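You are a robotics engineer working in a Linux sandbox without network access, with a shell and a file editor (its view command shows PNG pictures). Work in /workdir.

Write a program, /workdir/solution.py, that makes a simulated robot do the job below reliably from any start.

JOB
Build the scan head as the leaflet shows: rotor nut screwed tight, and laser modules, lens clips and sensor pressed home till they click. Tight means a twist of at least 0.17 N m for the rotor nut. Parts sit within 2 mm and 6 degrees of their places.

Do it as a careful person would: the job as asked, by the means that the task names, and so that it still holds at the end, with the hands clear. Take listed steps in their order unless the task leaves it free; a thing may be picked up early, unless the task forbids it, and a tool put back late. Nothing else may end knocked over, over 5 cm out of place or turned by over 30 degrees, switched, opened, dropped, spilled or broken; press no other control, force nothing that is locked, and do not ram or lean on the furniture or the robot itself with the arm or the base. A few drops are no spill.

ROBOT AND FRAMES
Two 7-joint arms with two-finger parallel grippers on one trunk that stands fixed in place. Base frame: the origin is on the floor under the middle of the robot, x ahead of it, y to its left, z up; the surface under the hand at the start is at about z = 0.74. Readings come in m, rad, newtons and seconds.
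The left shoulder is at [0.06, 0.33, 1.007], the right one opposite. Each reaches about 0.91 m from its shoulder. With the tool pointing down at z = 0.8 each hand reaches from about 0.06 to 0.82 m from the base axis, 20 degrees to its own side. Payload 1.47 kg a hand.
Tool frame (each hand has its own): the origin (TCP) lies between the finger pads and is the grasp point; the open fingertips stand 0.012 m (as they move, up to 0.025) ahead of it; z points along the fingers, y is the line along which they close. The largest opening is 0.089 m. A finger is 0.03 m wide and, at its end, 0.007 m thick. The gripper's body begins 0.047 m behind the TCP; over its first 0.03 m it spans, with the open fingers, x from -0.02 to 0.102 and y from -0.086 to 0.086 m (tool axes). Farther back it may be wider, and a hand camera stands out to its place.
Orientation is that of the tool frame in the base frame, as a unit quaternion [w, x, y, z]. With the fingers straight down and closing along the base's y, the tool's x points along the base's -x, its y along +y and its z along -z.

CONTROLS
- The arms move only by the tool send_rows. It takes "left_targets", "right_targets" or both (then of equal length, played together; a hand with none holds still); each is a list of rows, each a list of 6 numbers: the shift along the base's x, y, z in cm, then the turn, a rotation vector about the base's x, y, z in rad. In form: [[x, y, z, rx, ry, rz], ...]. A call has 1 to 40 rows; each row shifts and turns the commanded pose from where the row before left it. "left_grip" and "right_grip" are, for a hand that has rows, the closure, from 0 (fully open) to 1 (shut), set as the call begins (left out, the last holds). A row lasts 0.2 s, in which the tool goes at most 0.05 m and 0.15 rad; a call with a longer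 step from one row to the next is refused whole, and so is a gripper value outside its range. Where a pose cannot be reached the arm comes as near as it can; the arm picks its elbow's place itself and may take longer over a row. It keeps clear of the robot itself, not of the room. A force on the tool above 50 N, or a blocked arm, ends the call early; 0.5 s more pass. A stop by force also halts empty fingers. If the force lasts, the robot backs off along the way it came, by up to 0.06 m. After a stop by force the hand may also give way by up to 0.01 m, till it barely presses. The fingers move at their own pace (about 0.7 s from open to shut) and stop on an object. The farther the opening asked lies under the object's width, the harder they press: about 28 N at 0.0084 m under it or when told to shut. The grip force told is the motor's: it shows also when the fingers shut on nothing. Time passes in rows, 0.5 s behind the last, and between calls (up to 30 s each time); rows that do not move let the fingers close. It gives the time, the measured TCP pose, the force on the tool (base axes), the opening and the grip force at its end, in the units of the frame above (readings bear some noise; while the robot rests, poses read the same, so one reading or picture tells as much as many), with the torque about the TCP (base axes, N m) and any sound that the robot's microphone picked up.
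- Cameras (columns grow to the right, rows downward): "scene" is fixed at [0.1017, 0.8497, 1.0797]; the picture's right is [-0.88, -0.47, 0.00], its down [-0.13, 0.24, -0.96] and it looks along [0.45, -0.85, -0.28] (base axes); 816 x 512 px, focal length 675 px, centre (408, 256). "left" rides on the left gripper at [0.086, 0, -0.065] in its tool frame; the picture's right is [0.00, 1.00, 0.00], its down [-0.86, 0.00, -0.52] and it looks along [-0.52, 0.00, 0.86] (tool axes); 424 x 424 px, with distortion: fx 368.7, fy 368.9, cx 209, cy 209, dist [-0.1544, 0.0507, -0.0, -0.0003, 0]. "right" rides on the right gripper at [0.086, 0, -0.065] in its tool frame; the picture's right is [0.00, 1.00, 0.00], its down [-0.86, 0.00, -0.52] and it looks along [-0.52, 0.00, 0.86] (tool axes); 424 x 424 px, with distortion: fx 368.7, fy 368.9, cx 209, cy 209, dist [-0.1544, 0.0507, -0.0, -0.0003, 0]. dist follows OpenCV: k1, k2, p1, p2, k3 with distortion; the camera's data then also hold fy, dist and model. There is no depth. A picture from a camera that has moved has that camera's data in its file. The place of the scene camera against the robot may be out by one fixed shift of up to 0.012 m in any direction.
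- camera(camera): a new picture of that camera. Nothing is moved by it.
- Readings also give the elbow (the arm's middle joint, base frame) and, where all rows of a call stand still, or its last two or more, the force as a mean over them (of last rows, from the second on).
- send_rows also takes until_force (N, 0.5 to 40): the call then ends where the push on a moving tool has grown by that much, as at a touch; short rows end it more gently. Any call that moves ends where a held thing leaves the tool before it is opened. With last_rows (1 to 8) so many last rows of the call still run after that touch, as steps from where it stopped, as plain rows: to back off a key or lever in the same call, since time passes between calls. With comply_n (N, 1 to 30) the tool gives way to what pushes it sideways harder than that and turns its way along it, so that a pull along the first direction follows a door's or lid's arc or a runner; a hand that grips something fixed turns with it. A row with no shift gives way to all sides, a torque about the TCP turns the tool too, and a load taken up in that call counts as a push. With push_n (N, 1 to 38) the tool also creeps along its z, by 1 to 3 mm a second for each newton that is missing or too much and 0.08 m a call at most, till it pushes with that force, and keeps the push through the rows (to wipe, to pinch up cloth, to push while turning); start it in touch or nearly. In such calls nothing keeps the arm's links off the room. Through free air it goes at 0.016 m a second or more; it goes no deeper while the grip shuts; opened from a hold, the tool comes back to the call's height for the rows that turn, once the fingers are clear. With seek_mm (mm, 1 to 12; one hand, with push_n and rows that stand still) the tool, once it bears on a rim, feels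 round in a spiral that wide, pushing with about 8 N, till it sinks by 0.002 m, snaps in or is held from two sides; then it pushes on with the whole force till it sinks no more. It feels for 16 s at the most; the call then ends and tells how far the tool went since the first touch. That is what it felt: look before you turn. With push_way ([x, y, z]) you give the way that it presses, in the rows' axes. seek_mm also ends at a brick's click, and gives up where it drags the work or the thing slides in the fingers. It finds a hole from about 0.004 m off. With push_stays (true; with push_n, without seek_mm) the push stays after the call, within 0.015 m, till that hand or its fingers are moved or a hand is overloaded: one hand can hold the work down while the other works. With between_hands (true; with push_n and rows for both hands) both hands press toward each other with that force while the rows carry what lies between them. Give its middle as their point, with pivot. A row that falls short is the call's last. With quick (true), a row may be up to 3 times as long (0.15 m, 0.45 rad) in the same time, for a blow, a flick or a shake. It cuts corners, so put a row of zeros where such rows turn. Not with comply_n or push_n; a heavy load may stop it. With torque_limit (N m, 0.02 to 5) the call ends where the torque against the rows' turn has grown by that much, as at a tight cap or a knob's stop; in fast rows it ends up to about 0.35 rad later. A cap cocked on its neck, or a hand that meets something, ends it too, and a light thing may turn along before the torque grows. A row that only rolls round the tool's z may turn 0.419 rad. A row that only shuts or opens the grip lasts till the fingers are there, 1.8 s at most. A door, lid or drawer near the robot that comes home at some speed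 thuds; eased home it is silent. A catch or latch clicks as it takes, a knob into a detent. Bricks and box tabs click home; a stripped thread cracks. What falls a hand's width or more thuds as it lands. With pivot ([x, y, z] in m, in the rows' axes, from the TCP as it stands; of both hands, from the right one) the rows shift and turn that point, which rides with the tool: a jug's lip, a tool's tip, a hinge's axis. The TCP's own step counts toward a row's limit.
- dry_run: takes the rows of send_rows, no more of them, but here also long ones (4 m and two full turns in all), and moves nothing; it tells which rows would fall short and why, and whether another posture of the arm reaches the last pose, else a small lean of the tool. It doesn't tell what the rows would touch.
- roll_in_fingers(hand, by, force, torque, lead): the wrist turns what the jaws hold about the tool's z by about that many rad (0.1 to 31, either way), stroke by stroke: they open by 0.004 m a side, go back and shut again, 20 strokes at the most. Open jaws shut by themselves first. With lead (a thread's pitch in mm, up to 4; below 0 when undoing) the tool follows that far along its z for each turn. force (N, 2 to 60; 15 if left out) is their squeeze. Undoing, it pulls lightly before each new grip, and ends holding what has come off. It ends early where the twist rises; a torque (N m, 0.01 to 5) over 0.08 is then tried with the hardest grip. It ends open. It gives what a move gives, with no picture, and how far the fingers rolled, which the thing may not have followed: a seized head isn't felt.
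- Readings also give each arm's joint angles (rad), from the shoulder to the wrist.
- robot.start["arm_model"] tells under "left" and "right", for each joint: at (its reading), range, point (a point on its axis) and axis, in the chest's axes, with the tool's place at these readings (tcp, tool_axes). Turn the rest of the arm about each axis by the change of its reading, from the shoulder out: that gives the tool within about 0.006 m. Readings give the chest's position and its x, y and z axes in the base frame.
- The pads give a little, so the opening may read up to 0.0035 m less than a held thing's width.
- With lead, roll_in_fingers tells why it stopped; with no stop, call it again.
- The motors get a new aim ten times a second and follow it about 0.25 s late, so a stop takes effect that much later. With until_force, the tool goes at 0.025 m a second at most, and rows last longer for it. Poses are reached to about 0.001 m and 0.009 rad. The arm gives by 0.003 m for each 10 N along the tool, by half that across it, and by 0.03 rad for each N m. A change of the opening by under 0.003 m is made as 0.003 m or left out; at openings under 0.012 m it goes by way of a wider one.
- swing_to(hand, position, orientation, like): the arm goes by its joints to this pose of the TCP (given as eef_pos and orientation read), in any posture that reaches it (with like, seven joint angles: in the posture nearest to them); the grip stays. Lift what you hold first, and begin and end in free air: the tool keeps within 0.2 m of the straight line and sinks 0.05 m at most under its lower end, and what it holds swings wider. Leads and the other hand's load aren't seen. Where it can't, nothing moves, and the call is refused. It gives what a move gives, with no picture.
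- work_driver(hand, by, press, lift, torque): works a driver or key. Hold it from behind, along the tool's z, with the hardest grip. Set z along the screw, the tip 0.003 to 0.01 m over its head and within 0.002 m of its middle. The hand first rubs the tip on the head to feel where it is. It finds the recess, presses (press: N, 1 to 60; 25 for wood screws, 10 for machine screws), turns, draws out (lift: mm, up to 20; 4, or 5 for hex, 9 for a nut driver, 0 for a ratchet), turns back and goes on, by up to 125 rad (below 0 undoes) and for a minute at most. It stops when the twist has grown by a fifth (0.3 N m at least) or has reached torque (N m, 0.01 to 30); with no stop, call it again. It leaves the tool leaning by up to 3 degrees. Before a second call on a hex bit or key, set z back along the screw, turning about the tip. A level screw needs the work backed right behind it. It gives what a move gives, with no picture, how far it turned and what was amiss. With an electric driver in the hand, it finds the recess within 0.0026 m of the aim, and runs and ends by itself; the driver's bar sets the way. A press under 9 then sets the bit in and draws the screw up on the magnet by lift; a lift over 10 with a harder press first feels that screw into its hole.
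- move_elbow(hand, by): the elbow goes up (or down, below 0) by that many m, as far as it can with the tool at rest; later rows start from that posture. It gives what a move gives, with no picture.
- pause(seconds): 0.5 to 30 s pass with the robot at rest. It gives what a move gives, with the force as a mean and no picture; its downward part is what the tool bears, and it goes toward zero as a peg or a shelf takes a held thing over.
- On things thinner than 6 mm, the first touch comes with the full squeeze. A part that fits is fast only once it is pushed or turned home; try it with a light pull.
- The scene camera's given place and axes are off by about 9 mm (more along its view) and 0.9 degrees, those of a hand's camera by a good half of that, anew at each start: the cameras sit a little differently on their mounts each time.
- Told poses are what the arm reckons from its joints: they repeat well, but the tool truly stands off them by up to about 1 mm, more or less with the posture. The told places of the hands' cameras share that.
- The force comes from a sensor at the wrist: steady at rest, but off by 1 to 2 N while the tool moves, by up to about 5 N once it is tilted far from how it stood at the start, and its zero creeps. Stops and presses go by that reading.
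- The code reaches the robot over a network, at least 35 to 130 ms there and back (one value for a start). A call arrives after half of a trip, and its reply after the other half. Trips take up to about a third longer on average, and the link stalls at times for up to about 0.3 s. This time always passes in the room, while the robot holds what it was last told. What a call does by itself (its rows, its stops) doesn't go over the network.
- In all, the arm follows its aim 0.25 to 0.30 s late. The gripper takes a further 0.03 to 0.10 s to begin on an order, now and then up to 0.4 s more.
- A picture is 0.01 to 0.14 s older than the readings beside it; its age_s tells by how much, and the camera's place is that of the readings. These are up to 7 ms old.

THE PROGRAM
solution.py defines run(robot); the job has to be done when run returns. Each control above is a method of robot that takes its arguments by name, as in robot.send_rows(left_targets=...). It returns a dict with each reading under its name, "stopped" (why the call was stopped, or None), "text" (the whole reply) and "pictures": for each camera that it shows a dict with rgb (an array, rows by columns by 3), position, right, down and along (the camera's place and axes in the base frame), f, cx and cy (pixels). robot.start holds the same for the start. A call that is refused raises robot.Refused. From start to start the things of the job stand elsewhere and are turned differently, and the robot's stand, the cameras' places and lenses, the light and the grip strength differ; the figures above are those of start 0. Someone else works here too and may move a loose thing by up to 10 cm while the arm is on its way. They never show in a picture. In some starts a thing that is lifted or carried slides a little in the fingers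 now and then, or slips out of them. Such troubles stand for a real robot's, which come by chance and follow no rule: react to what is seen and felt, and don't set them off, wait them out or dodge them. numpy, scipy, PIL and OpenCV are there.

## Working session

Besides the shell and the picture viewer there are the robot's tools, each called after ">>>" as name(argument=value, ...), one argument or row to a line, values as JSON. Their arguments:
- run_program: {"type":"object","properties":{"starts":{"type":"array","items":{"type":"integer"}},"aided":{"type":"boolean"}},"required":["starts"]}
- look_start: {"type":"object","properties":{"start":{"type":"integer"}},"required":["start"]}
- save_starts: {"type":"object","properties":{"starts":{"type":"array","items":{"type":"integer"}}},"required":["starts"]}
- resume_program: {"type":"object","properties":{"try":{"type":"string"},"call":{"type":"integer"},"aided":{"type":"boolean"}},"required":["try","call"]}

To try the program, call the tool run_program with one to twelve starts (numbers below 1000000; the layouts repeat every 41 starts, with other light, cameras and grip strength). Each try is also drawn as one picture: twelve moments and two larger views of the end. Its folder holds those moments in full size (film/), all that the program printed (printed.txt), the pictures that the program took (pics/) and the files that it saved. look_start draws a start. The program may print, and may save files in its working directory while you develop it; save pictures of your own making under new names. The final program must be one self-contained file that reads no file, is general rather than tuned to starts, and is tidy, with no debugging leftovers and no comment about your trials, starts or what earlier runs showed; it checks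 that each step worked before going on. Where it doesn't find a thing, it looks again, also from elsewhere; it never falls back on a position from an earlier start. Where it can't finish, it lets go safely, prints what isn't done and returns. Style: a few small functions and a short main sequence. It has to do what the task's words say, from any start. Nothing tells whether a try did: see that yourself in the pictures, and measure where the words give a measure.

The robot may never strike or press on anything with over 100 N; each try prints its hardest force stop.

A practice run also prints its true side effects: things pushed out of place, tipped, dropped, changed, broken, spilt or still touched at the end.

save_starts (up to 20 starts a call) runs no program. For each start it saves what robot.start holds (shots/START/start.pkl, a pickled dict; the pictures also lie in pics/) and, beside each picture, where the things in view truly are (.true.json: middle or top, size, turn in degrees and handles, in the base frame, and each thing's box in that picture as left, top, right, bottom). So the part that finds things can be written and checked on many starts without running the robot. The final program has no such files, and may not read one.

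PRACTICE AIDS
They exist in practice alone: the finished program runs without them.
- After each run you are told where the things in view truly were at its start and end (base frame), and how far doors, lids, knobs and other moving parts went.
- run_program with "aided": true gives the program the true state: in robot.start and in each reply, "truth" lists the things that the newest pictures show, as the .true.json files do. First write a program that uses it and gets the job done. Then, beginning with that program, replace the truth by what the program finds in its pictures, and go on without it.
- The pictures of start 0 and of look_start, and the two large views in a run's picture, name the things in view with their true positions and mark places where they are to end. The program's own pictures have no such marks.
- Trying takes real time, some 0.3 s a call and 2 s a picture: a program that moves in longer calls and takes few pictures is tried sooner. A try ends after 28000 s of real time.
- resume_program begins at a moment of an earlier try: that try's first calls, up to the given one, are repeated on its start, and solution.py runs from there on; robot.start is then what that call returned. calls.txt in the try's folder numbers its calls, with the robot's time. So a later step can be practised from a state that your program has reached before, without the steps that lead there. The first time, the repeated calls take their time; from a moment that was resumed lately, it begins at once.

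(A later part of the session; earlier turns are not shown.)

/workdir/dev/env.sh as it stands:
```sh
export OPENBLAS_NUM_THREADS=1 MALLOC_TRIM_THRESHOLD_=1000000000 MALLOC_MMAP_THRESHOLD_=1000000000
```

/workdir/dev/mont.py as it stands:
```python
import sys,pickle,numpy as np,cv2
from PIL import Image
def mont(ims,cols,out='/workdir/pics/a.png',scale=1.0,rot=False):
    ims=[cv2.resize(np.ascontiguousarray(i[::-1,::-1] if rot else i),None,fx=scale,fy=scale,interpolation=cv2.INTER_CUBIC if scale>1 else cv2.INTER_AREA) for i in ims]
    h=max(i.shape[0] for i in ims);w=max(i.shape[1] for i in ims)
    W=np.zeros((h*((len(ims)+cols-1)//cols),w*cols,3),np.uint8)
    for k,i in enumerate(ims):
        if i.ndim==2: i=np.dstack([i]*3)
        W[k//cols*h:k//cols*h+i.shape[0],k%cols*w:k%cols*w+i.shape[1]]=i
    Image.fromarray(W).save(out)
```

```bash
cd /workdir; cat runs/007_start0/log.txt; cat runs/007_start1/log.txt; . dev/env.sh; cd dev; python -c "
import pickle
from mont import mont
p,S=pickle.load(open('../runs/007_start1/shots.pkl','rb'))
print(len(S))
mont([s['rgb'] for s in S],4,scale=0.9)
"
```

```text
[[ 2.22044605e-16  1.00000000e+00  0.00000000e+00  4.00000000e-01]
 [-1.00000000e+00  2.22044605e-16  0.00000000e+00  8.40000000e-02]
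 [ 0.00000000e+00  0.00000000e+00  1.00000000e+00  7.54000000e-01]
 [ 0.00000000e+00  0.00000000e+00  0.00000000e+00  1.00000000e+00]]
rows right 42 None [-0.4 -0.1  0.3 -1.8 -0.9  2.3] [-0.941 -0.524  0.052  2.288  0.026  1.375  1.339] 12.5
rows left 5 None [-0.3  0.1  0.5  1.7 -2.9  2.5] [-1.347 -0.515  1.115  2.14   0.164  1.667  2.477] 14.1
swing left [ True] None [ 0.5 -0.2 -0.3  2.7  0.8  4.5] [-0.019  0.763  0.003  0.848 -0.148  2.011  2.838] [ 0.   -0.   -0.    0.    0.   -0.   -0.01] 16.5
rows left 12 None [-0.4 -0.1 -0.2  1.6  0.  -5.8] [ 0.476  0.66   0.225  1.066 -0.531  1.742  2.238] 19.8
rows left 6 None [-0.4  0.4  0.  -1.4  0.2  0.3] [ 0.497 -0.007  0.382  1.957 -0.199  1.651  2.742] 21.9
rows left 35 None [ 0.3 -0.1  0.4 -3.6 -1.   1.3] [ 0.197  0.131  0.082  2.164  0.367  1.229 -2.529] 29.8
rows left 7 None [-0.  -0.   0.1  0.  -3.9 -0.9] [ 0.361 -0.166  0.34   2.501 -0.066  0.812 -1.353] 31.9
rows left 13 None [-0.3  0.3  0.6  1.2 -1.5  1.2] [ 0.182 -0.328  0.389  2.683  0.209  0.571 -0.122] 35.3
rows left 13 None [-0.2  0.5  0.4 -2.4  0.3  1.1] [-0.105 -0.187  0.494  2.503  0.26   0.834  1.251] 38.6
rows left 10 None [-0.3 -0.1 -0.1 -1.8  0.9  2.2] [-0.707 -0.527 -0.129  2.286 -0.066  1.379  1.436] 42.5
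rows right 20 None [-0.6  0.3 -0.2 -3.3  0.3  2.2] [ 0.19  -1.337  0.264  2.972  0.269  1.002 -0.033] 47.2
rows right 6 None [-0.8  0.8  0.3 -0.2 -1.2 -1.2] [-0.017 -0.248  0.229  2.405  0.164  0.482 -0.168] 49.9
rows right 7 None [ 0.1 -0.2  0.3 -3.   1.   2.7] [ 0.204  0.243  0.38   1.845  0.234  0.641 -0.653] 52.8
rows right 6 None [ 0.8 -0.3  0.2 -1.1 -0.7 -3.1] [ 0.29  -0.4    0.473  2.429  0.744  0.843 -1.248] 55.5
rows right 9 None [-0.5  0.4  0.8 -3.4  0.9  2.5] [ 0.241  0.363  0.394  1.901  0.346  1.145 -2.175] 59.1
rows right 29 None [-0.2  0.7  0.9  2.5  0.1  3.4] [0.665 0.117 0.07  2.19  0.127 0.815 1.691] 65.7
rows right 7 None [-1.   0.3 -0.1 -0.2  2.1  5.8] [ 0.761  0.117  0.15   2.192 -0.288  0.778  1.367] 68.2
rows right 11 None [-0.4  0.   0.3  3.2 -1.   5.5] [ 0.593  0.361  0.312  1.848 -0.145  1.051 -0.082] 71.1
rows right 26 None [-1.  -0.3  0.2  4.5 -0.1  0.5] [-0.456 -0.557 -0.323  2.283 -0.168  1.396  1.538] 78.4
[[ 2.22044605e-16  1.00000000e+00  0.00000000e+00  5.50000000e-01]
 [-1.00000000e+00  2.22044605e-16  0.00000000e+00 -1.16000000e-01]
 [ 0.00000000e+00  0.00000000e+00  1.00000000e+00  7.54000000e-01]
 [ 0.00000000e+00  0.00000000e+00  0.00000000e+00  1.00000000e+00]]
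rows right 7 None [-1.  -0.1  0.3  0.9 -1.8  0.5] [-1.011 -0.527  0.105  2.288  0.056  1.377  1.311] 5.0
rows left 6 None [ 0.5  0.4  0.  -0.8  1.8 -1.6] [ 0.293  0.295 -0.197  1.588  0.339  1.682 -2.56 ] 7.0
rows left 9 None [ 0.2 -0.1  0.1  1.5  3.8 -2.4] [ 0.133  0.749 -0.244  0.974  0.667  1.492 -1.696] 9.7
rows left 7 None [ 1.   1.5  0.3  6.3 -2.   5.8] [ 0.623  0.85  -0.332  0.899  0.599  1.051 -0.798] 11.9
rows left 7 None [-0.5  0.1  0.2  3.8 -2.9  0.3] [ 0.77   0.195 -0.199  1.81   0.593  1.052 -1.534] 14.3
rows left 7 None [ 0.4 -0.1  1.   0.2  0.   0.4] [ 0.557  0.894 -0.131  1.002  0.513  1.555 -2.244] 16.5
rows left 7 None [ 0.1  0.3 -0.1 -3.   1.3 -0.7] [ 1.108  0.668 -0.429  1.431  0.185  1.119 -1.421] 18.9
rows left 13 None [ 0.1  0.5 -0.4 -0.7 -1.   1. ] [ 1.332  0.567 -0.733  1.747  0.469  0.798 -0.112] 22.4
swing left [ True] None [ 0.3  0.   0.6 -3.5  1.9 -0.7] [0.597 0.548 0.005 1.564 0.119 1.026 1.587] [ 0.01  0.   -0.    0.   -0.   -0.    0.  ] 25.4
rows left 16 None [-0.2  0.2 -0.3 -4.5 -0.1  2.2] [-0.052 -0.665 -0.602  2.267 -0.354  1.457  1.737] 30.7
rows right 14 None [ 0.5  0.4 -0.2  0.6 -0.2 -2.2] [-4.540e-01 -5.950e-01  3.350e-01  2.653e+00 -2.000e-03  5.920e-01
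  3.980e-01] 34.2
rows right 6 None [-0.2 -0.2  0.6  1.4 -1.1  2.4] [-0.415  0.236  0.283  1.868  0.021  0.553 -0.173] 37.1
rows right 6 None [ 0.  -1.1 -0.5 -0.2  2.  -1.4] [-0.206  0.408  0.499  1.665 -0.073  0.634 -0.262] 39.9
rows right 6 None [-0.1 -0.1  0.3 -0.1 -1.2 -3.8] [-0.319 -0.457  0.499  2.459  0.787  0.899 -1.318] 42.8
rows right 14 None [ 0.2  0.4  0.2  1.7 -0.5 -0.8] [-0.279  0.644  0.567  1.522  0.016  1.424 -2.368] 46.5
rows right 29 None [-0.1 -0.  -0.1  2.5  0.3 -2.1] [0.218 0.25  0.003 2.005 0.122 0.92  1.194] 53.3
rows right 5 None [ 0.   0.5  0.2 -2.8 -0.4  2.7] [ 0.337  0.133  0.047  2.182 -0.253  0.719  1.086] 55.2
rows right 13 None [ 0.1  0.1 -0.9  1.1  2.3  0.9] [ 0.187  0.365  0.248  1.843 -0.169  1.035 -0.534] 58.7
rows right 26 None [ 0.   0.  -0.3 -1.7  3.6 -0.4] [-0.674 -0.529 -0.152  2.286 -0.08   1.381  1.454] 66.3
16
```

View /workdir/pics/a.png

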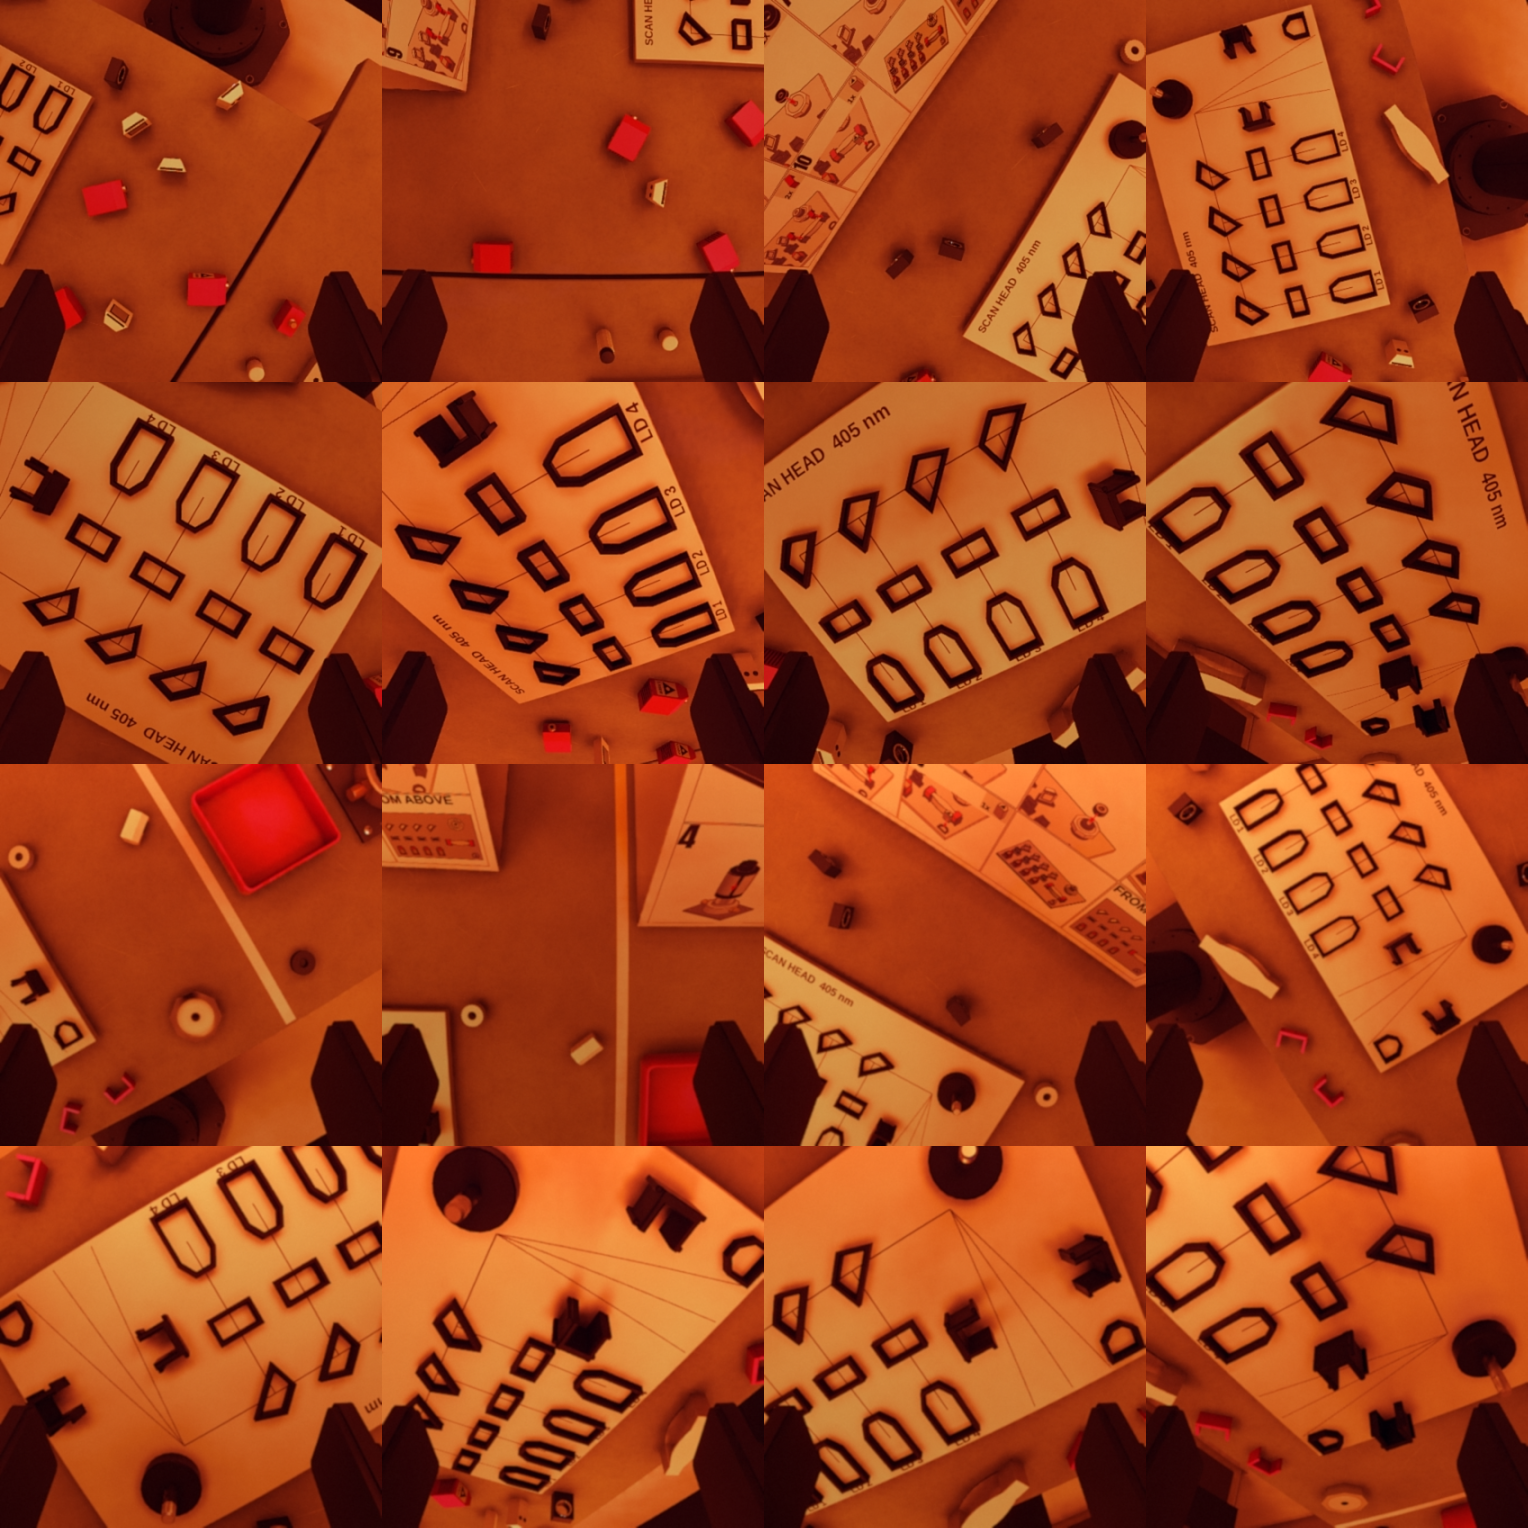

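>>> run_program(
  starts=[2,3,4,5,6,7,8,9,10,11],
  aided=true,
)

```text
start 2: the program ran to its end; ended at 74 s after 38 calls; force stops 0; side effects: none; picture: runs/008_start2/film.png
truly, at the start (base frame, m): collimator lens middle [0.755, 0.132, 0.756], turned 15.0 degrees; beam mirror middle [0.542, 0.317, 0.757], turned 49.0 degrees; collimator lens middle [0.532, 0.267, 0.756], turned 167.0 degrees; beam mirror middle [0.756, 0.014, 0.757], turned -170.0 degrees; collimator lens middle [0.381, 0.282, 0.756], turned 82.0 degrees; beam mirror middle [0.783, 0.206, 0.757], turned -77.0 degrees; collimator lens middle [0.468, 0.285, 0.756], turned 133.0 degrees; beam mirror middle [0.641, 0.187, 0.757], turned 177.0 degrees; polygon mirror middle [0.444, -0.25, 0.746], turned 6.0 degrees; clamp ring middle [0.495, -0.329, 0.744], turned 49.0 degrees; long scan lens middle [0.596, -0.318, 0.753], turned 162.0 degrees; laser module middle [0.395, 0.203, 0.75], turned -112.0 degrees; laser module middle [0.521, 0.195, 0.75], turned -102.0 degrees; laser module middle [0.645, 0.373, 0.75], turned -101.0 degrees; laser module middle [0.69, 0.254, 0.75], turned -8.0 degrees; rotor nut middle [0.4, -0.348, 0.748], turned -24.0 degrees
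truly, at the end (base frame, m): collimator lens middle [0.755, 0.132, 0.756], turned 15.0 degrees; beam mirror middle [0.542, 0.317, 0.757], turned 49.0 degrees; collimator lens middle [0.532, 0.267, 0.756], turned 167.0 degrees; beam mirror middle [0.756, 0.014, 0.757], turned -170.0 degrees; collimator lens middle [0.381, 0.282, 0.756], turned 82.0 degrees; beam mirror middle [0.783, 0.206, 0.757], turned -77.0 degrees; collimator lens middle [0.468, 0.285, 0.756], turned 133.0 degrees; beam mirror middle [0.641, 0.187, 0.757], turned 177.0 degrees; polygon mirror middle [0.444, -0.25, 0.746], turned 6.0 degrees; clamp ring middle [0.495, -0.329, 0.744], turned 49.0 degrees; long scan lens middle [0.596, -0.318, 0.753], turned 162.0 degrees; laser module middle [0.395, 0.203, 0.75], turned -112.0 degrees; laser module middle [0.521, 0.195, 0.75], turned -102.0 degrees; laser module middle [0.645, 0.373, 0.75], turned -101.0 degrees; laser module middle [0.69, 0.254, 0.75], turned -8.0 degrees; rotor nut middle [0.4, -0.348, 0.748], turned -24.0 degrees

start 3: the program ran to its end; ended at 81 s after 38 calls; force stops 0; side effects: none; picture: runs/008_start3/film.png
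truly, at the start (base frame, m): collimator lens middle [0.352, 0.182, 0.756], turned 86.0 degrees; beam mirror middle [0.339, 0.112, 0.757], turned -60.0 degrees; collimator lens middle [0.645, 0.306, 0.756], turned 77.0 degrees; beam mirror middle [0.695, 0.25, 0.757], turned -70.0 degrees; collimator lens middle [0.528, 0.325, 0.756], turned -3.0 degrees; beam mirror middle [0.611, 0.412, 0.757], turned -180.0 degrees; collimator lens middle [0.616, 0.345, 0.756], turned 160.0 degrees; beam mirror middle [0.689, -0.062, 0.757], turned 71.0 degrees; polygon mirror middle [0.608, -0.315, 0.746], turned 9.0 degrees; clamp ring middle [0.568, -0.203, 0.744], turned -90.0 degrees; long scan lens middle [0.401, -0.221, 0.753], turned 64.0 degrees; laser module middle [0.389, 0.247, 0.75], turned 72.0 degrees; laser module middle [0.731, 0.336, 0.75], turned 144.0 degrees; laser module middle [0.433, 0.347, 0.75], turned 9.0 degrees; laser module middle [0.657, 0.178, 0.75], turned -18.0 degrees; rotor nut middle [0.335, -0.257, 0.748], turned 163.0 degrees
truly, at the end (base frame, m): collimator lens middle [0.352, 0.182, 0.756], turned 86.0 degrees; beam mirror middle [0.339, 0.112, 0.757], turned -60.0 degrees; collimator lens middle [0.645, 0.306, 0.756], turned 77.0 degrees; beam mirror middle [0.695, 0.25, 0.757], turned -70.0 degrees; collimator lens middle [0.528, 0.325, 0.756], turned -3.0 degrees; beam mirror middle [0.611, 0.412, 0.757], turned -180.0 degrees; collimator lens middle [0.616, 0.345, 0.756], turned 160.0 degrees; beam mirror middle [0.689, -0.062, 0.757], turned 71.0 degrees; polygon mirror middle [0.608, -0.315, 0.746], turned 9.0 degrees; clamp ring middle [0.568, -0.203, 0.744], turned -90.0 degrees; long scan lens middle [0.401, -0.221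, 0.753], turned 64.0 degrees; laser module middle [0.389, 0.247, 0.75], turned 72.0 degrees; laser module middle [0.731, 0.336, 0.75], turned 144.0 degrees; laser module middle [0.433, 0.347, 0.75], turned 9.0 degrees; laser module middle [0.657, 0.178, 0.75], turned -18.0 degrees; rotor nut middle [0.335, -0.257, 0.748], turned 163.0 degrees

start 4: the program ran to its end; ended at 74 s after 38 calls; force stops 0; side effects: none; picture: runs/008_start4/film.png
truly, at the start (base frame, m): collimator lens middle [0.451, 0.218, 0.756], turned -10.0 degrees; beam mirror middle [0.421, 0.375, 0.757], turned -19.0 degrees; collimator lens middle [0.409, 0.329, 0.756], turned -80.0 degrees; beam mirror middle [0.691, 0.228, 0.757], turned 84.0 degrees; collimator lens middle [0.586, 0.408, 0.756], turned 144.0 degrees; beam mirror middle [0.405, 0.046, 0.757], turned 135.0 degrees; collimator lens middle [0.702, -0.023, 0.756], turned -157.0 degrees; beam mirror middle [0.422, 0.274, 0.757], turned -111.0 degrees; polygon mirror middle [0.477, -0.22, 0.746], turned -145.0 degrees; clamp ring middle [0.599, -0.269, 0.744], turned -140.0 degrees; long scan lens middle [0.662, -0.277, 0.753], turned -81.0 degrees; laser module middle [0.61, 0.33, 0.75], turned -148.0 degrees; laser module middle [0.511, 0.33, 0.75], turned -84.0 degrees; laser module middle [0.686, 0.309, 0.75], turned 150.0 degrees; laser module middle [0.817, 0.249, 0.75], turned -152.0 degrees; rotor nut middle [0.557, -0.21, 0.748], turned 104.0 degrees
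truly, at the end (base frame, m): collimator lens middle [0.451, 0.218, 0.756], turned -10.0 degrees; collimator lens middle [0.409, 0.329, 0.756], turned -80.0 degrees; beam mirror middle [0.405, 0.046, 0.757], turned 135.0 degrees; beam mirror middle [0.422, 0.274, 0.757], turned -111.0 degrees; polygon mirror middle [0.477, -0.22, 0.746], turned -145.0 degrees; clamp ring middle [0.599, -0.269, 0.744], turned -140.0 degrees; long scan lens middle [0.662, -0.277, 0.753], turned -81.0 degrees; rotor nut middle [0.557, -0.21, 0.748], turned 104.0 degrees; lens clip middle [0.694, -0.088, 0.747], turned -3.0 degrees; lens clip middle [0.676, -0.195, 0.747], turned 144.0 degrees; beam sensor middle [0.412, -0.122, 0.749], turned -29.0 degrees; filter bowl middle [0.53, -0.547, 0.827], turned -90.0 degrees; clogged element middle [0.53, -0.547, 0.798], turned 90.0 degrees; new element middle [0.48, -0.697, 0.766], turned 90.0 degrees; waste tray middle [0.55, -0.397, 0.757], turned -90.0 degrees

start 5: the program ran to its end; ended at 78 s after 38 calls; force stops 0; side effects: none; picture: runs/008_start5/film.png
truly, at the start (base frame, m): collimator lens middle [0.708, 0.223, 0.756], turned 146.0 degrees; beam mirror middle [0.646, 0.234, 0.757], turned 2.0 degrees; collimator lens middle [0.659, 0.308, 0.756], turned -74.0 degrees; beam mirror middle [0.433, 0.219, 0.757], turned 147.0 degrees; collimator lens middle [0.556, 0.179, 0.756], turned 155.0 degrees; beam mirror middle [0.718, 0.001, 0.757], turned 176.0 degrees; collimator lens middle [0.44, 0.273, 0.756], turned -173.0 degrees; beam mirror middle [0.734, 0.081, 0.757], turned 164.0 degrees; polygon mirror middle [0.396, -0.233, 0.746], turned -171.0 degrees; clamp ring middle [0.702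, -0.184, 0.744], turned -128.0 degrees; long scan lens middle [0.479, -0.262, 0.753], turned -115.0 degrees; laser module middle [0.536, 0.323, 0.75], turned -145.0 degrees; laser module middle [0.398, -0.034, 0.75], turned -168.0 degrees; laser module middle [0.505, 0.227, 0.75], turned 154.0 degrees; laser module middle [0.389, 0.296, 0.75], turned -95.0 degrees; rotor nut middle [0.698, -0.046, 0.748], turned 166.0 degrees
truly, at the end (base frame, m): collimator lens middle [0.708, 0.223, 0.756], turned 146.0 degrees; beam mirror middle [0.646, 0.234, 0.757], turned 2.0 degrees; collimator lens middle [0.659, 0.308, 0.756], turned -74.0 degrees; collimator lens middle [0.556, 0.179, 0.756], turned 155.0 degrees; beam mirror middle [0.718, 0.001, 0.757], turned 176.0 degrees; beam mirror middle [0.734, 0.081, 0.757], turned 164.0 degrees; polygon mirror middle [0.396, -0.233, 0.746], turned -171.0 degrees; clamp ring middle [0.702, -0.184, 0.744], turned -128.0 degrees; long scan lens middle [0.479, -0.262, 0.753], turned -115.0 degrees; laser module middle [0.536, 0.323, 0.75], turned -145.0 degrees; laser module middle [0.398, -0.034, 0.75], turned -168.0 degrees; laser module middle [0.505, 0.227, 0.75], turned 154.0 degrees; rotor nut middle [0.698, -0.046, 0.748], turned 166.0 degrees; lens clip middle [0.606, -0.265, 0.747], turned -62.0 degrees; lens clip middle [0.783, -0.335, 0.747], turned 106.0 degrees; beam sensor middle [0.697, -0.279, 0.749], turned -22.0 degrees

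start 6: the program ran to its end; ended at 72 s after 38 calls; force stops 0; side effects: none; picture: runs/008_start6/film.png
truly, at the start (base frame, m): collimator lens middle [0.715, -0.156, 0.756], turned 46.0 degrees; beam mirror middle [0.713, 0.184, 0.757], turned 142.0 degrees; collimator lens middle [0.476, 0.041, 0.756], turned 62.0 degrees; beam mirror middle [0.349, -0.054, 0.757], turned 62.0 degrees; collimator lens middle [0.599, 0.168, 0.756], turned 130.0 degrees; beam mirror middle [0.34, -0.185, 0.757], turned -135.0 degrees; collimator lens middle [0.401, 0.2, 0.756], turned -120.0 degrees; beam mirror middle [0.655, -0.07, 0.757], turned -103.0 degrees; polygon mirror middle [0.351, -0.35, 0.746], turned 4.0 degrees; clamp ring middle [0.476, -0.421, 0.744], turned 33.0 degrees; long scan lens middle [0.566, -0.408, 0.753], turned -5.0 degrees; laser module middle [0.661, 0.174, 0.75], turned 85.0 degrees; laser module middle [0.586, 0.097, 0.75], turned -144.0 degrees; laser module middle [0.369, 0.065, 0.75], turned 28.0 degrees; laser module middle [0.498, 0.132, 0.75], turned -134.0 degrees; rotor nut middle [0.624, -0.485, 0.748], turned 83.0 degrees
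truly, at the end (base frame, m): collimator lens middle [0.715, -0.156, 0.756], turned 46.0 degrees; beam mirror middle [0.713, 0.184, 0.757], turned 142.0 degrees; collimator lens middle [0.476, 0.041, 0.756], turned 62.0 degrees; beam mirror middle [0.349, -0.054, 0.757], turned 62.0 degrees; beam mirror middle [0.34, -0.185, 0.757], turned -135.0 degrees; beam mirror middle [0.655, -0.07, 0.757], turned -103.0 degrees; polygon mirror middle [0.351, -0.35, 0.746], turned 4.0 degrees; clamp ring middle [0.476, -0.421, 0.744], turned 33.0 degrees; long scan lens middle [0.566, -0.408, 0.753], turned -5.0 degrees; laser module middle [0.661, 0.174, 0.75], turned 85.0 degrees; rotor nut middle [0.624, -0.485, 0.748], turned 83.0 degrees; lens clip middle [0.41, -0.451, 0.747], turned -124.0 degrees; lens clip middle [0.351, -0.542, 0.747], turned -51.0 degrees; beam sensor middle [0.339, -0.277, 0.749], turned -149.0 degrees; filter bowl middle [0.48, -0.747, 0.827], turned -90.0 degrees; waste tray middle [0.5, -0.597, 0.757], turned -90.0 degrees

start 7: the program ran to its end; ended at 76 s after 38 calls; force stops 0; side effects: none; picture: runs/008_start7/film.png
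truly, at the start (base frame, m): collimator lens middle [0.691, 0.018, 0.756], turned -119.0 degrees; beam mirror middle [0.349, -0.233, 0.757], turned 37.0 degrees; collimator lens middle [0.654, -0.07, 0.756], turned -78.0 degrees; beam mirror middle [0.458, 0.134, 0.757], turned -19.0 degrees; collimator lens middle [0.616, 0.173, 0.756], turned -28.0 degrees; beam mirror middle [0.35, 0.085, 0.757], turned -109.0 degrees; collimator lens middle [0.549, 0.152, 0.756], turned -83.0 degrees; beam mirror middle [0.365, 0.14, 0.757], turned 30.0 degrees; polygon mirror middle [0.495, -0.453, 0.746], turned 34.0 degrees; clamp ring middle [0.603, -0.374, 0.744], turned -69.0 degrees; long scan lens middle [0.606, -0.449, 0.753], turned 159.0 degrees; laser module middle [0.43, 0.068, 0.75], turned -80.0 degrees; laser module middle [0.347, -0.019, 0.75], turned -24.0 degrees; laser module middle [0.559, 0.1, 0.75], turned 80.0 degrees; laser module middle [0.671, 0.075, 0.75], turned 94.0 degrees; rotor nut middle [0.69, -0.186, 0.748], turned 62.0 degrees
truly, at the end (base frame, m): collimator lens middle [0.691, 0.018, 0.756], turned -119.0 degrees; beam mirror middle [0.349, -0.233, 0.757], turned 37.0 degrees; collimator lens middle [0.654, -0.07, 0.756], turned -78.0 degrees; beam mirror middle [0.458, 0.134, 0.757], turned -19.0 degrees; collimator lens middle [0.616, 0.173, 0.756], turned -28.0 degrees; beam mirror middle [0.35, 0.085, 0.757], turned -109.0 degrees; collimator lens middle [0.549, 0.152, 0.756], turned -83.0 degrees; beam mirror middle [0.365, 0.14, 0.757], turned 30.0 degrees; polygon mirror middle [0.495, -0.453, 0.746], turned 34.0 degrees; clamp ring middle [0.603, -0.374, 0.744], turned -69.0 degrees; long scan lens middle [0.606, -0.449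, 0.753], turned 159.0 degrees; laser module middle [0.43, 0.068, 0.75], turned -80.0 degrees; laser module middle [0.347, -0.019, 0.75], turned -24.0 degrees; laser module middle [0.559, 0.1, 0.75], turned 80.0 degrees; laser module middle [0.671, 0.075, 0.75], turned 94.0 degrees; rotor nut middle [0.69, -0.186, 0.748], turned 62.0 degrees

start 8: the program ran to its end; ended at 73 s after 38 calls; force stops 0; side effects: none; picture: runs/008_start8/film.png
truly, at the start (base frame, m): collimator lens middle [0.343, 0.178, 0.756], turned 48.0 degrees; beam mirror middle [0.6, 0.214, 0.757], turned 49.0 degrees; collimator lens middle [0.472, 0.249, 0.756], turned 73.0 degrees; beam mirror middle [0.739, 0.238, 0.757], turned 42.0 degrees; collimator lens middle [0.639, 0.33, 0.756], turned -36.0 degrees; beam mirror middle [0.357, 0.099, 0.757], turned -56.0 degrees; collimator lens middle [0.413, 0.192, 0.756], turned 90.0 degrees; beam mirror middle [0.48, 0.329, 0.757], turned -175.0 degrees; polygon mirror middle [0.52, -0.255, 0.746], turned -90.0 degrees; clamp ring middle [0.587, -0.259, 0.744], turned 155.0 degrees; long scan lens middle [0.383, -0.263, 0.753], turned 5.0 degrees; laser module middle [0.464, 0.196, 0.75], turned -180.0 degrees; laser module middle [0.385, 0.285, 0.75], turned -85.0 degrees; laser module middle [0.667, 0.19, 0.75], turned -54.0 degrees; laser module middle [0.651, 0.111, 0.75], turned 141.0 degrees; rotor nut middle [0.639, -0.075, 0.748], turned -125.0 degrees
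truly, at the end (base frame, m): collimator lens middle [0.343, 0.178, 0.756], turned 48.0 degrees; beam mirror middle [0.357, 0.099, 0.757], turned -56.0 degrees; polygon mirror middle [0.52, -0.255, 0.746], turned -90.0 degrees; clamp ring middle [0.587, -0.259, 0.744], turned 155.0 degrees; long scan lens middle [0.383, -0.263, 0.753], turned 5.0 degrees; laser module middle [0.464, 0.196, 0.75], turned -180.0 degrees; rotor nut middle [0.639, -0.075, 0.748], turned -125.0 degrees; lens clip middle [0.354, -0.079, 0.747], turned -114.0 degrees; lens clip middle [0.557, -0.315, 0.747], turned 42.0 degrees; beam sensor middle [0.666, -0.331, 0.749], turned 104.0 degrees; filter bowl middle [0.48, -0.597, 0.827], turned -90.0 degrees; retaining nut middle [0.48, -0.597, 0.833], turned -90.0 degrees; clogged element middle [0.48, -0.597, 0.798], turned 90.0 degrees; new element middle [0.43, -0.747, 0.766], turned 90.0 degrees; waste tray middle [0.5, -0.447, 0.757], turned -90.0 degrees

start 9: the program ran to its end; ended at 78 s after 38 calls; force stops 0; side effects: none; picture: runs/008_start9/film.png
truly, at the start (base frame, m): collimator lens middle [0.737, 0.098, 0.756], turned -169.0 degrees; beam mirror middle [0.618, 0.212, 0.757], turned 177.0 degrees; collimator lens middle [0.663, 0.133, 0.756], turned -127.0 degrees; beam mirror middle [0.543, 0.24, 0.757], turned 103.0 degrees; collimator lens middle [0.74, 0.163, 0.756], turned -119.0 degrees; beam mirror middle [0.387, 0.282, 0.757], turned -49.0 degrees; collimator lens middle [0.518, 0.194, 0.756], turned -36.0 degrees; beam mirror middle [0.441, 0.266, 0.757], turned 12.0 degrees; polygon mirror middle [0.608, -0.317, 0.746], turned -87.0 degrees; clamp ring middle [0.73, -0.379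, 0.744], turned 50.0 degrees; long scan lens middle [0.491, -0.324, 0.753], turned -20.0 degrees; laser module middle [0.476, 0.133, 0.75], turned 121.0 degrees; laser module middle [0.726, -0.004, 0.75], turned -160.0 degrees; laser module middle [0.665, 0.282, 0.75], turned -114.0 degrees; laser module middle [0.379, 0.22, 0.75], turned -63.0 degrees; rotor nut middle [0.742, -0.262, 0.748], turned -115.0 degrees
truly, at the end (base frame, m): collimator lens middle [0.737, 0.098, 0.756], turned -169.0 degrees; beam mirror middle [0.618, 0.212, 0.757], turned 177.0 degrees; collimator lens middle [0.663, 0.133, 0.756], turned -127.0 degrees; beam mirror middle [0.543, 0.24, 0.757], turned 103.0 degrees; collimator lens middle [0.74, 0.163, 0.756], turned -119.0 degrees; beam mirror middle [0.387, 0.282, 0.757], turned -49.0 degrees; collimator lens middle [0.518, 0.194, 0.756], turned -36.0 degrees; beam mirror middle [0.441, 0.266, 0.757], turned 12.0 degrees; polygon mirror middle [0.608, -0.317, 0.746], turned -87.0 degrees; clamp ring middle [0.73, -0.379, 0.744], turned 50.0 degrees; long scan lens middle [0.491, -0.324, 0.753], turned -20.0 degrees; laser module middle [0.476, 0.133, 0.75], turned 121.0 degrees; laser module middle [0.726, -0.004, 0.75], turned -160.0 degrees; laser module middle [0.665, 0.282, 0.75], turned -114.0 degrees; laser module middle [0.379, 0.22, 0.75], turned -63.0 degrees; rotor nut middle [0.742, -0.262, 0.748], turned -115.0 degrees

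start 10: the program ran to its end; ended at 84 s after 38 calls; force stops 0; side effects: none; picture: runs/008_start10/film.png
truly, at the start (base frame, m): collimator lens middle [0.412, -0.003, 0.756], turned -22.0 degrees; beam mirror middle [0.698, 0.058, 0.757], turned 51.0 degrees; collimator lens middle [0.73, 0.216, 0.756], turned -149.0 degrees; beam mirror middle [0.416, 0.211, 0.757], turned 54.0 degrees; collimator lens middle [0.548, 0.185, 0.756], turned 82.0 degrees; beam mirror middle [0.659, 0.271, 0.757], turned 146.0 degrees; collimator lens middle [0.386, 0.127, 0.756], turned 163.0 degrees; beam mirror middle [0.69, 0.187, 0.757], turned -68.0 degrees; polygon mirror middle [0.743, -0.262, 0.746], turned -75.0 degrees; clamp ring middle [0.388, -0.061, 0.744], turned 25.0 degrees; long scan lens middle [0.466, -0.242, 0.753], turned -162.0 degrees; laser module middle [0.478, 0.253, 0.75], turned -72.0 degrees; laser module middle [0.619, 0.213, 0.75], turned 37.0 degrees; laser module middle [0.559, 0.278, 0.75], turned 73.0 degrees; laser module middle [0.787, 0.282, 0.75], turned 33.0 degrees; rotor nut middle [0.691, -0.15, 0.748], turned 149.0 degrees
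truly, at the end (base frame, m): collimator lens middle [0.412, -0.003, 0.756], turned -22.0 degrees; beam mirror middle [0.698, 0.058, 0.757], turned 51.0 degrees; collimator lens middle [0.73, 0.216, 0.756], turned -149.0 degrees; beam mirror middle [0.416, 0.211, 0.757], turned 54.0 degrees; collimator lens middle [0.548, 0.185, 0.756], turned 82.0 degrees; beam mirror middle [0.659, 0.271, 0.757], turned 146.0 degrees; collimator lens middle [0.386, 0.127, 0.756], turned 163.0 degrees; beam mirror middle [0.69, 0.187, 0.757], turned -68.0 degrees; polygon mirror middle [0.743, -0.262, 0.746], turned -75.0 degrees; clamp ring middle [0.388, -0.061, 0.744], turned 25.0 degrees; long scan lens middle [0.466, -0.242, 0.753], turned -162.0 degrees; laser module middle [0.478, 0.253, 0.75], turned -72.0 degrees; laser module middle [0.619, 0.213, 0.75], turned 37.0 degrees; laser module middle [0.559, 0.278, 0.75], turned 73.0 degrees; laser module middle [0.787, 0.282, 0.75], turned 33.0 degrees; rotor nut middle [0.691, -0.15, 0.748], turned 149.0 degrees

start 11: the program ran to its end; ended at 65 s after 37 calls; force stops 0; side effects: none; picture: runs/008_start11/film.png
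truly, at the start (base frame, m): collimator lens middle [0.426, 0.097, 0.756], turned -151.0 degrees; beam mirror middle [0.434, 0.248, 0.757], turned -64.0 degrees; collimator lens middle [0.619, 0.139, 0.756], turned -140.0 degrees; beam mirror middle [0.346, 0.078, 0.757], turned -178.0 degrees; collimator lens middle [0.667, -0.031, 0.756], turned 65.0 degrees; beam mirror middle [0.576, 0.213, 0.757], turned 90.0 degrees; collimator lens middle [0.575, 0.075, 0.756], turned 66.0 degrees; beam mirror middle [0.433, 0.174, 0.757], turned 61.0 degrees; polygon mirror middle [0.67, -0.217, 0.746], turned -55.0 degrees; clamp ring middle [0.72, -0.359, 0.744], turned 77.0 degrees; long scan lens middle [0.373, -0.431, 0.753], turned 23.0 degrees; laser module middle [0.371, 0.133, 0.75], turned 112.0 degrees; laser module middle [0.528, 0.134, 0.75], turned -169.0 degrees; laser module middle [0.517, 0.213, 0.75], turned -136.0 degrees; laser module middle [0.372, 0.22, 0.75], turned -24.0 degrees; rotor nut middle [0.673, -0.358, 0.748], turned 34.0 degrees
truly, at the end (base frame, m): collimator lens middle [0.426, 0.097, 0.756], turned -151.0 degrees; beam mirror middle [0.434, 0.248, 0.757], turned -64.0 degrees; collimator lens middle [0.619, 0.139, 0.756], turned -140.0 degrees; beam mirror middle [0.346, 0.078, 0.757], turned -178.0 degrees; collimator lens middle [0.667, -0.031, 0.756], turned 65.0 degrees; beam mirror middle [0.576, 0.213, 0.757], turned 90.0 degrees; collimator lens middle [0.575, 0.075, 0.756], turned 66.0 degrees; beam mirror middle [0.433, 0.174, 0.757], turned 61.0 degrees; polygon mirror middle [0.67, -0.217, 0.746], turned -55.0 degrees; clamp ring middle [0.72, -0.359, 0.744], turned 77.0 degrees; long scan lens middle [0.373,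 -0.431, 0.753], turned 23.0 degrees; laser module middle [0.371, 0.133, 0.75], turned 112.0 degrees; laser module middle [0.528, 0.134, 0.75], turned -169.0 degrees; laser module middle [0.517, 0.213, 0.75], turned -136.0 degrees; laser module middle [0.372, 0.22, 0.75], turned -24.0 degrees; rotor nut middle [0.673, -0.358, 0.748], turned 34.0 degrees
```

```bash
cd /workdir
cat dev/v0.py | sed -n 1,200p
```

```text
import numpy as np, cv2, pickle
from scipy.spatial.transform import Rotation
from mont import mont
MM=1e-3
def rot(v): return Rotation.from_rotvec(v).as_matrix()
def pose(p=(0,0,0),R=None):
    T=np.eye(4); T[:3,3]=p
    if R is not None: T[:3,:3]=R
    return T
def twist(x): return pose(x[:3],rot(x[3:6]))
def apply(T,P): return P@T[:3,:3].T+T[:3,3]
inv=np.linalg.inv
def unit(v): return v/np.maximum(np.linalg.norm(v,axis=-1,keepdims=True),1e-12)
MOUNT=pose([0.086,0,-0.065],np.array([[0,1,0],[-0.8553,0,-0.5181],[-0.5181,0,0.8553]]).T)
BENCH,PLATE,WHITE,BLACK,RED,BRASS=range(6)
TONES=np.array([[(210,90,30)]*2,[(190,80,35),(255,190,95)],[(215,105,52),(250,190,95)],[(50,12,14),(85,25,22)],[(175,8,12),(250,25,45)],[(220,115,45),(240,150,60)]],float)
def prism(poly,z0,z1,mat,axes=(0,1,2)):
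    poly=np.asarray(poly,float); V=np.zeros((2,len(poly),3))
    V[:,:,axes[0]]=poly[:,0]; V[:,:,axes[1]]=poly[:,1]; V[0,:,axes[2]]=z0; V[1,:,axes[2]]=z1
    return V*MM,mat
def rect(x0,x1,y0,y1): return np.array([(x0,y0),(x1,y0),(x1,y1),(x0,y1)],float)
def box(x0,x1,y0,y1,z0,z1,mat): return prism(rect(x0,x1,y0,y1),z0,z1,mat)
def disc(r,n=24,at=(0,0),phase=0.5):
    a=(np.arange(n)+phase)*2*np.pi/n; return np.c_[np.cos(a),np.sin(a)]*r+at
def grown(poly,by):
    e=unit(np.roll(poly,-1,0)-poly); n=np.c_[e[:,1],-e[:,0]]; m=np.roll(n,1,0)
    return poly+by*(n+m)/(1+(n*m).sum(1))[:,None]
def walls(inner,outer,z0,z1,mat):
    n=len(inner); return [prism([inner[i],outer[i],outer[(i+1)%n],inner[(i+1)%n]],z0,z1,mat) for i in range(n)]
def moved(pieces,T): return [(apply(T,V),m) for V,m in pieces]
class Model:
    def __init__(s,pieces,step=0.0015):
        s.pieces=pieces; most=max(V.shape[1] for V,_ in pieces)+2
        s.planes=np.tile([0,0,0,1.],(len(pieces),most,1)); s.mat=np.array([m for _,m in pieces]); I=[]; base=0
        for k,(V,_) in enumerate(pieces):
            n=V.shape[1]; a,b=V; c=V.mean((0,1)); cap=np.cross(a[1]-a[0],a[2]-a[0])
            N=unit(np.vstack([np.cross(np.roll(a,-1,0)-a,b-a),cap,cap])); Q=np.vstack([a,a[0],b[0]])
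            N*=np.sign(((Q-c)*N).sum(1))[:,None]; s.planes[k,:n+2]=np.c_[N,(N*Q).sum(1)]
            i=np.arange(n); j=(i+1)%n; I.append(base+np.vstack([np.c_[i,j],np.c_[i,j]+n,np.c_[i,i+n]])); base+=2*n
        s.verts=np.vstack([V.reshape(-1,3) for V,_ in pieces]); I=np.vstack(I)
        s.centre=np.array([V.mean((0,1)) for V,_ in pieces]); s.radius=np.array([np.linalg.norm(V-V.mean((0,1)),axis=2).max() for V,_ in pieces])
        D=s.verts[I[:,1]]-s.verts[I[:,0]]; L=np.linalg.norm(D,axis=1); cnt=np.round(L/step).astype(int); cnt[(cnt==0)&(L>0.0006)]=1
        e=np.repeat(np.arange(len(I)),cnt); s.t=(np.arange(len(e))-np.repeat(np.cumsum(cnt)-cnt,cnt)+0.5)/cnt[e]; s.I=I[e]
        s.points=s.at(s.verts); s.tangents=unit(D[e])
    def at(s,V): return V[s.I[:,0]]*(1-s.t[:,None])+V[s.I[:,1]]*s.t[:,None]
def cast(eye,rays,scene):
    depth=np.full(len(rays),np.inf); colour=np.tile(TONES[BENCH,0],(len(rays),1)); owner=np.full(len(rays),-1)
    for k,(m,T) in enumerate(scene):
        o=(eye-T[:3,3])@T[:3,:3]; d=rays@T[:3,:3]; c=m.centre-o
        r,p=np.nonzero((d@c.T)**2>(c*c).sum(1)-m.radius**2)
        if not len(r): continue
        N=m.planes[p]; den=np.einsum('ijk,ik->ij',N[...,:3],d[r]); num=(m.planes[...,3]-m.planes[...,:3]@o)[p]
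        t=num/np.where(np.abs(den)<1e-12,1e-12,den); near=np.where(den<=-1e-12,t,-np.inf); f=near.argmax(1); t0=near.max(1)
        hit=np.flatnonzero((t0<np.where(den>-1e-12,t,np.inf).min(1))&(t0>0)&(t0<depth[r])); hit=hit[np.argsort(-t0[hit])]
        up=np.clip(N[hit,f[hit],:3]@T[2,:3],0,1)[:,None]; tone=TONES[m.mat[p[hit]]]
        depth[r[hit]]=t0[hit]; colour[r[hit]]=tone[:,0]*(1-up)+tone[:,1]*up; owner[r[hit]]=k
    return depth,colour,owner
class View:
    def __init__(s,pic,fix=np.eye(4)):
        s.pic=pic; s.f=pic['f']; s.c=231.5
        K=np.array([[pic['f'],0,pic['cx']],[0,pic['fy'],pic['cy']],[0,0,1]]); K2=np.array([[s.f,0,s.c],[0,s.f,s.c],[0,0,1]])
        mx,my=cv2.initUndistortRectifyMap(K,np.array(pic['dist'],float),None,K2,(464,464),cv2.CV_32FC1)
        s.rgb=cv2.remap(pic['rgb'].astype('f4'),mx,my,cv2.INTER_CUBIC,borderMode=cv2.BORDER_REPLICATE)
        s.valid=(mx>2)&(my>2)&(mx<421)&(my<421); s.smooth=cv2.GaussianBlur(s.rgb,(0,0),0.6)
        s.told=pose(pic['position'],Rotation.from_matrix(np.array([pic['right'],pic['down'],pic['along']]).T).as_matrix())
        s.tool=s.told@inv(MOUNT); s.T=s.told@fix
    def project(s,P):
        C=(P-s.T[:3,3])@s.T[:3,:3]; return C[...,:2]/C[...,2:]*s.f+s.c
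    def edges(s,m,T,others=()):
        P=apply(T,m.points); eye=s.T[:3,3]; uv=s.project(P); ij=np.clip(np.round(uv).astype(int),0,463)
        k=np.flatnonzero(s.valid[ij[:,1],ij[:,0]]&((P-eye)@s.T[:3,2]>0.02)&(np.abs(uv-s.c).max(1)<230))
        P=P[k]; dist=np.linalg.norm(P-eye,axis=1); d=unit(P-eye); side=np.cross(d,m.tangents[k]@T[:3,:3].T); ok=np.linalg.norm(side,axis=1)>0.3; side=unit(side)
        rays=unit(d+side*np.array([-1.6,-0.03,0.03,1.6])[:,None,None]/s.f)
        depth,col,_=cast(eye,rays.reshape(-1,3),[(m,T),*others]); depth=depth.reshape(4,-1); col=col.reshape(4,-1,3)
        step=col[2]-col[1]; size=np.linalg.norm(step,axis=1)
        ok&=(np.abs(depth[1:3].min(0)-dist)<0.0005)&(size>45)&(np.linalg.norm(col[0]-col[1],axis=1)<0.45*size)&(np.linalg.norm(col[3]-col[2],axis=1)<0.45*size)
        return k[ok],side[ok],unit(step[ok])
    def match(s,P,side,hue,reach):
        uv=s.project(P); n=unit(s.project(P+side*1e-4)-uv)
        tt=np.cross(side,unit(P-s.T[:3,3])); t=unit(s.project(P+tt*1e-4)-uv); n=unit(n-t*(n*t).sum(1)[:,None])
        off=np.arange(-reach-1,reach+1.01,0.5); G=(uv[:,None]+n[:,None]*off[:,None]).astype('f4')
        prof=sum(cv2.remap(s.smooth,*(G+(t*a).astype('f4')[:,None]).transpose(2,0,1).copy(),cv2.INTER_CUBIC) for a in (-1,0,1))/3
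        g=np.einsum('ijk,ik->ij',prof[:,2:]-prof[:,:-2],hue); off=off[1:-1]
        peak=(g[:,1:-1]>=g[:,:-2])&(g[:,1:-1]>g[:,2:]); j=(g[:,1:-1]*peak*np.exp(-0.5*(off[1:-1]/reach)**2)).argmax(1)+1; i=np.arange(len(P))
        a,b,c=g[i,j-1],g[i,j],g[i,j+1]; sub=np.clip(0.5*(a-c)/np.minimum(a-2*b+c,-1e-6),-1,1)
        return uv,n,off[j]+0.5*sub,b*peak[i,j-1]
def draw(v,scene,z=2,win=None):
    im=cv2.resize(np.clip(v.rgb,0,255).astype('u1'),None,fx=z,fy=z,interpolation=cv2.INTER_CUBIC)
    for i,(m,T) in enumerate(scene):
        k,_,_=v.edges(m,T,scene[:i]+scene[i+1:])
        for u in (v.project(apply(T,m.points[k]))+0.5)*z-0.5: cv2.circle(im,tuple(np.round(u*16).astype(int)),10,(0,255,255),-1,cv2.LINE_AA,4)
    if win is not None:
        c=v.project(np.array(win[0])); r=win[1]; im=cv2.getRectSubPix(im,(2*r*z,2*r*z),tuple(map(float,np.round(c*z))))
    return im
def bundle(x,sig,setup,views,reaches,verbose=True):
    """x dict of params; setup(x,i)->(pieces,T,camT); numeric jac"""
    keys=[k for k in sig]; x0=dict(x); x=dict(x)
    for reach in reaches:
        A=[];B=[];W=[];per=[]; cache={}
        def geom(x,i,key):
            if key not in cache: cache[key]=setup.shape(x)
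            return cache[key]
        m=Model(setup.shape(x)); pts={}
        for k in keys:
            if not k.startswith('_'):
                y=dict(x); y[k]+=1e-2; pts[k]=m.at(np.vstack([V.reshape(-1,3) for V,_ in setup.shape(y)]))
        for i,v in enumerate(views):
            T,v.T=setup.place(x,i); idx,side,hue=v.edges(m,T,setup.others(x,i))
            if len(idx)<5: continue
            P=apply(T,m.points[idx]); uv,n,off,st=v.match(P,side,hue,reach); J=np.zeros((len(idx),len(keys))); f0=v.f
            lum=np.sign(hue@[0.3,0.6,0.1]); bk='_bias'+v.pic['hand'][0]; off=off-x.get(bk,0)*lum
            for j,k in enumerate(keys):
                if k.startswith('_v') and int(k[2:].split('.')[0])!=i: continue
                if k==bk: J[:,j]=lum; continue
                y=dict(x); y[k]+=1e-2; T2,v.T=setup.place(y,i)
                J[:,j]=((v.project(apply(T2,pts.get(k,m.points)[idx]))-uv)*n).sum(1)/1e-2
            T,v.T=setup.place(x,i)
            A.append(J);B.append(off);W.append(np.clip((st-4)/20,0,1)); per.append(np.median(np.abs(off[st>8])) if (st>8).any() else 9)
        A=np.vstack(A);B=np.concatenate(B);W=np.concatenate(W); pr=np.array([1/sig[k]**2 for k in keys]); d0=np.array([x0[k]-x[k] for k in keys]); d=np.zeros(len(keys))
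        for it in range(6):
            w=W/(1+((B-A@d)/max(0.3,reach*0.6**it/2))**2)/0.7**2; H=A.T@(A*w[:,None])+np.diag(pr); d=np.linalg.solve(H,A.T@(w*B)+pr*d0)
        for k,dd in zip(keys,d): x[k]+=dd
    if verbose:
        sd=np.sqrt(np.diag(inv(H))); print(' '.join(f'{k}={x[k]:.2f}({s:.2f})' for k,s in zip(keys,sd) if not k.startswith('_v'))); print('med res',np.round(per,2))
    for i,v in enumerate(views): T,v.T=setup.place(x,i)
    return x
def tw(x,pre): return twist(np.array([x.get(pre+k,0) for k in 'xyzabc'])*[MM,MM,MM,0.01,0.01,0.01])
def fingers(width,x={}):
    tip=12+np.sqrt(55**2-((width/MM-17.9)/2)**2)-42; w=width/MM/2; out=[]
    for sg in (-1,1): out+=[box(-17,17,sg*(w-1),sg*(w+9),tip-25,tip+2,BLACK),box(-18,18,sg*(w-1),sg*(w+16),-50,tip-18,BLACK)]
    return out
```

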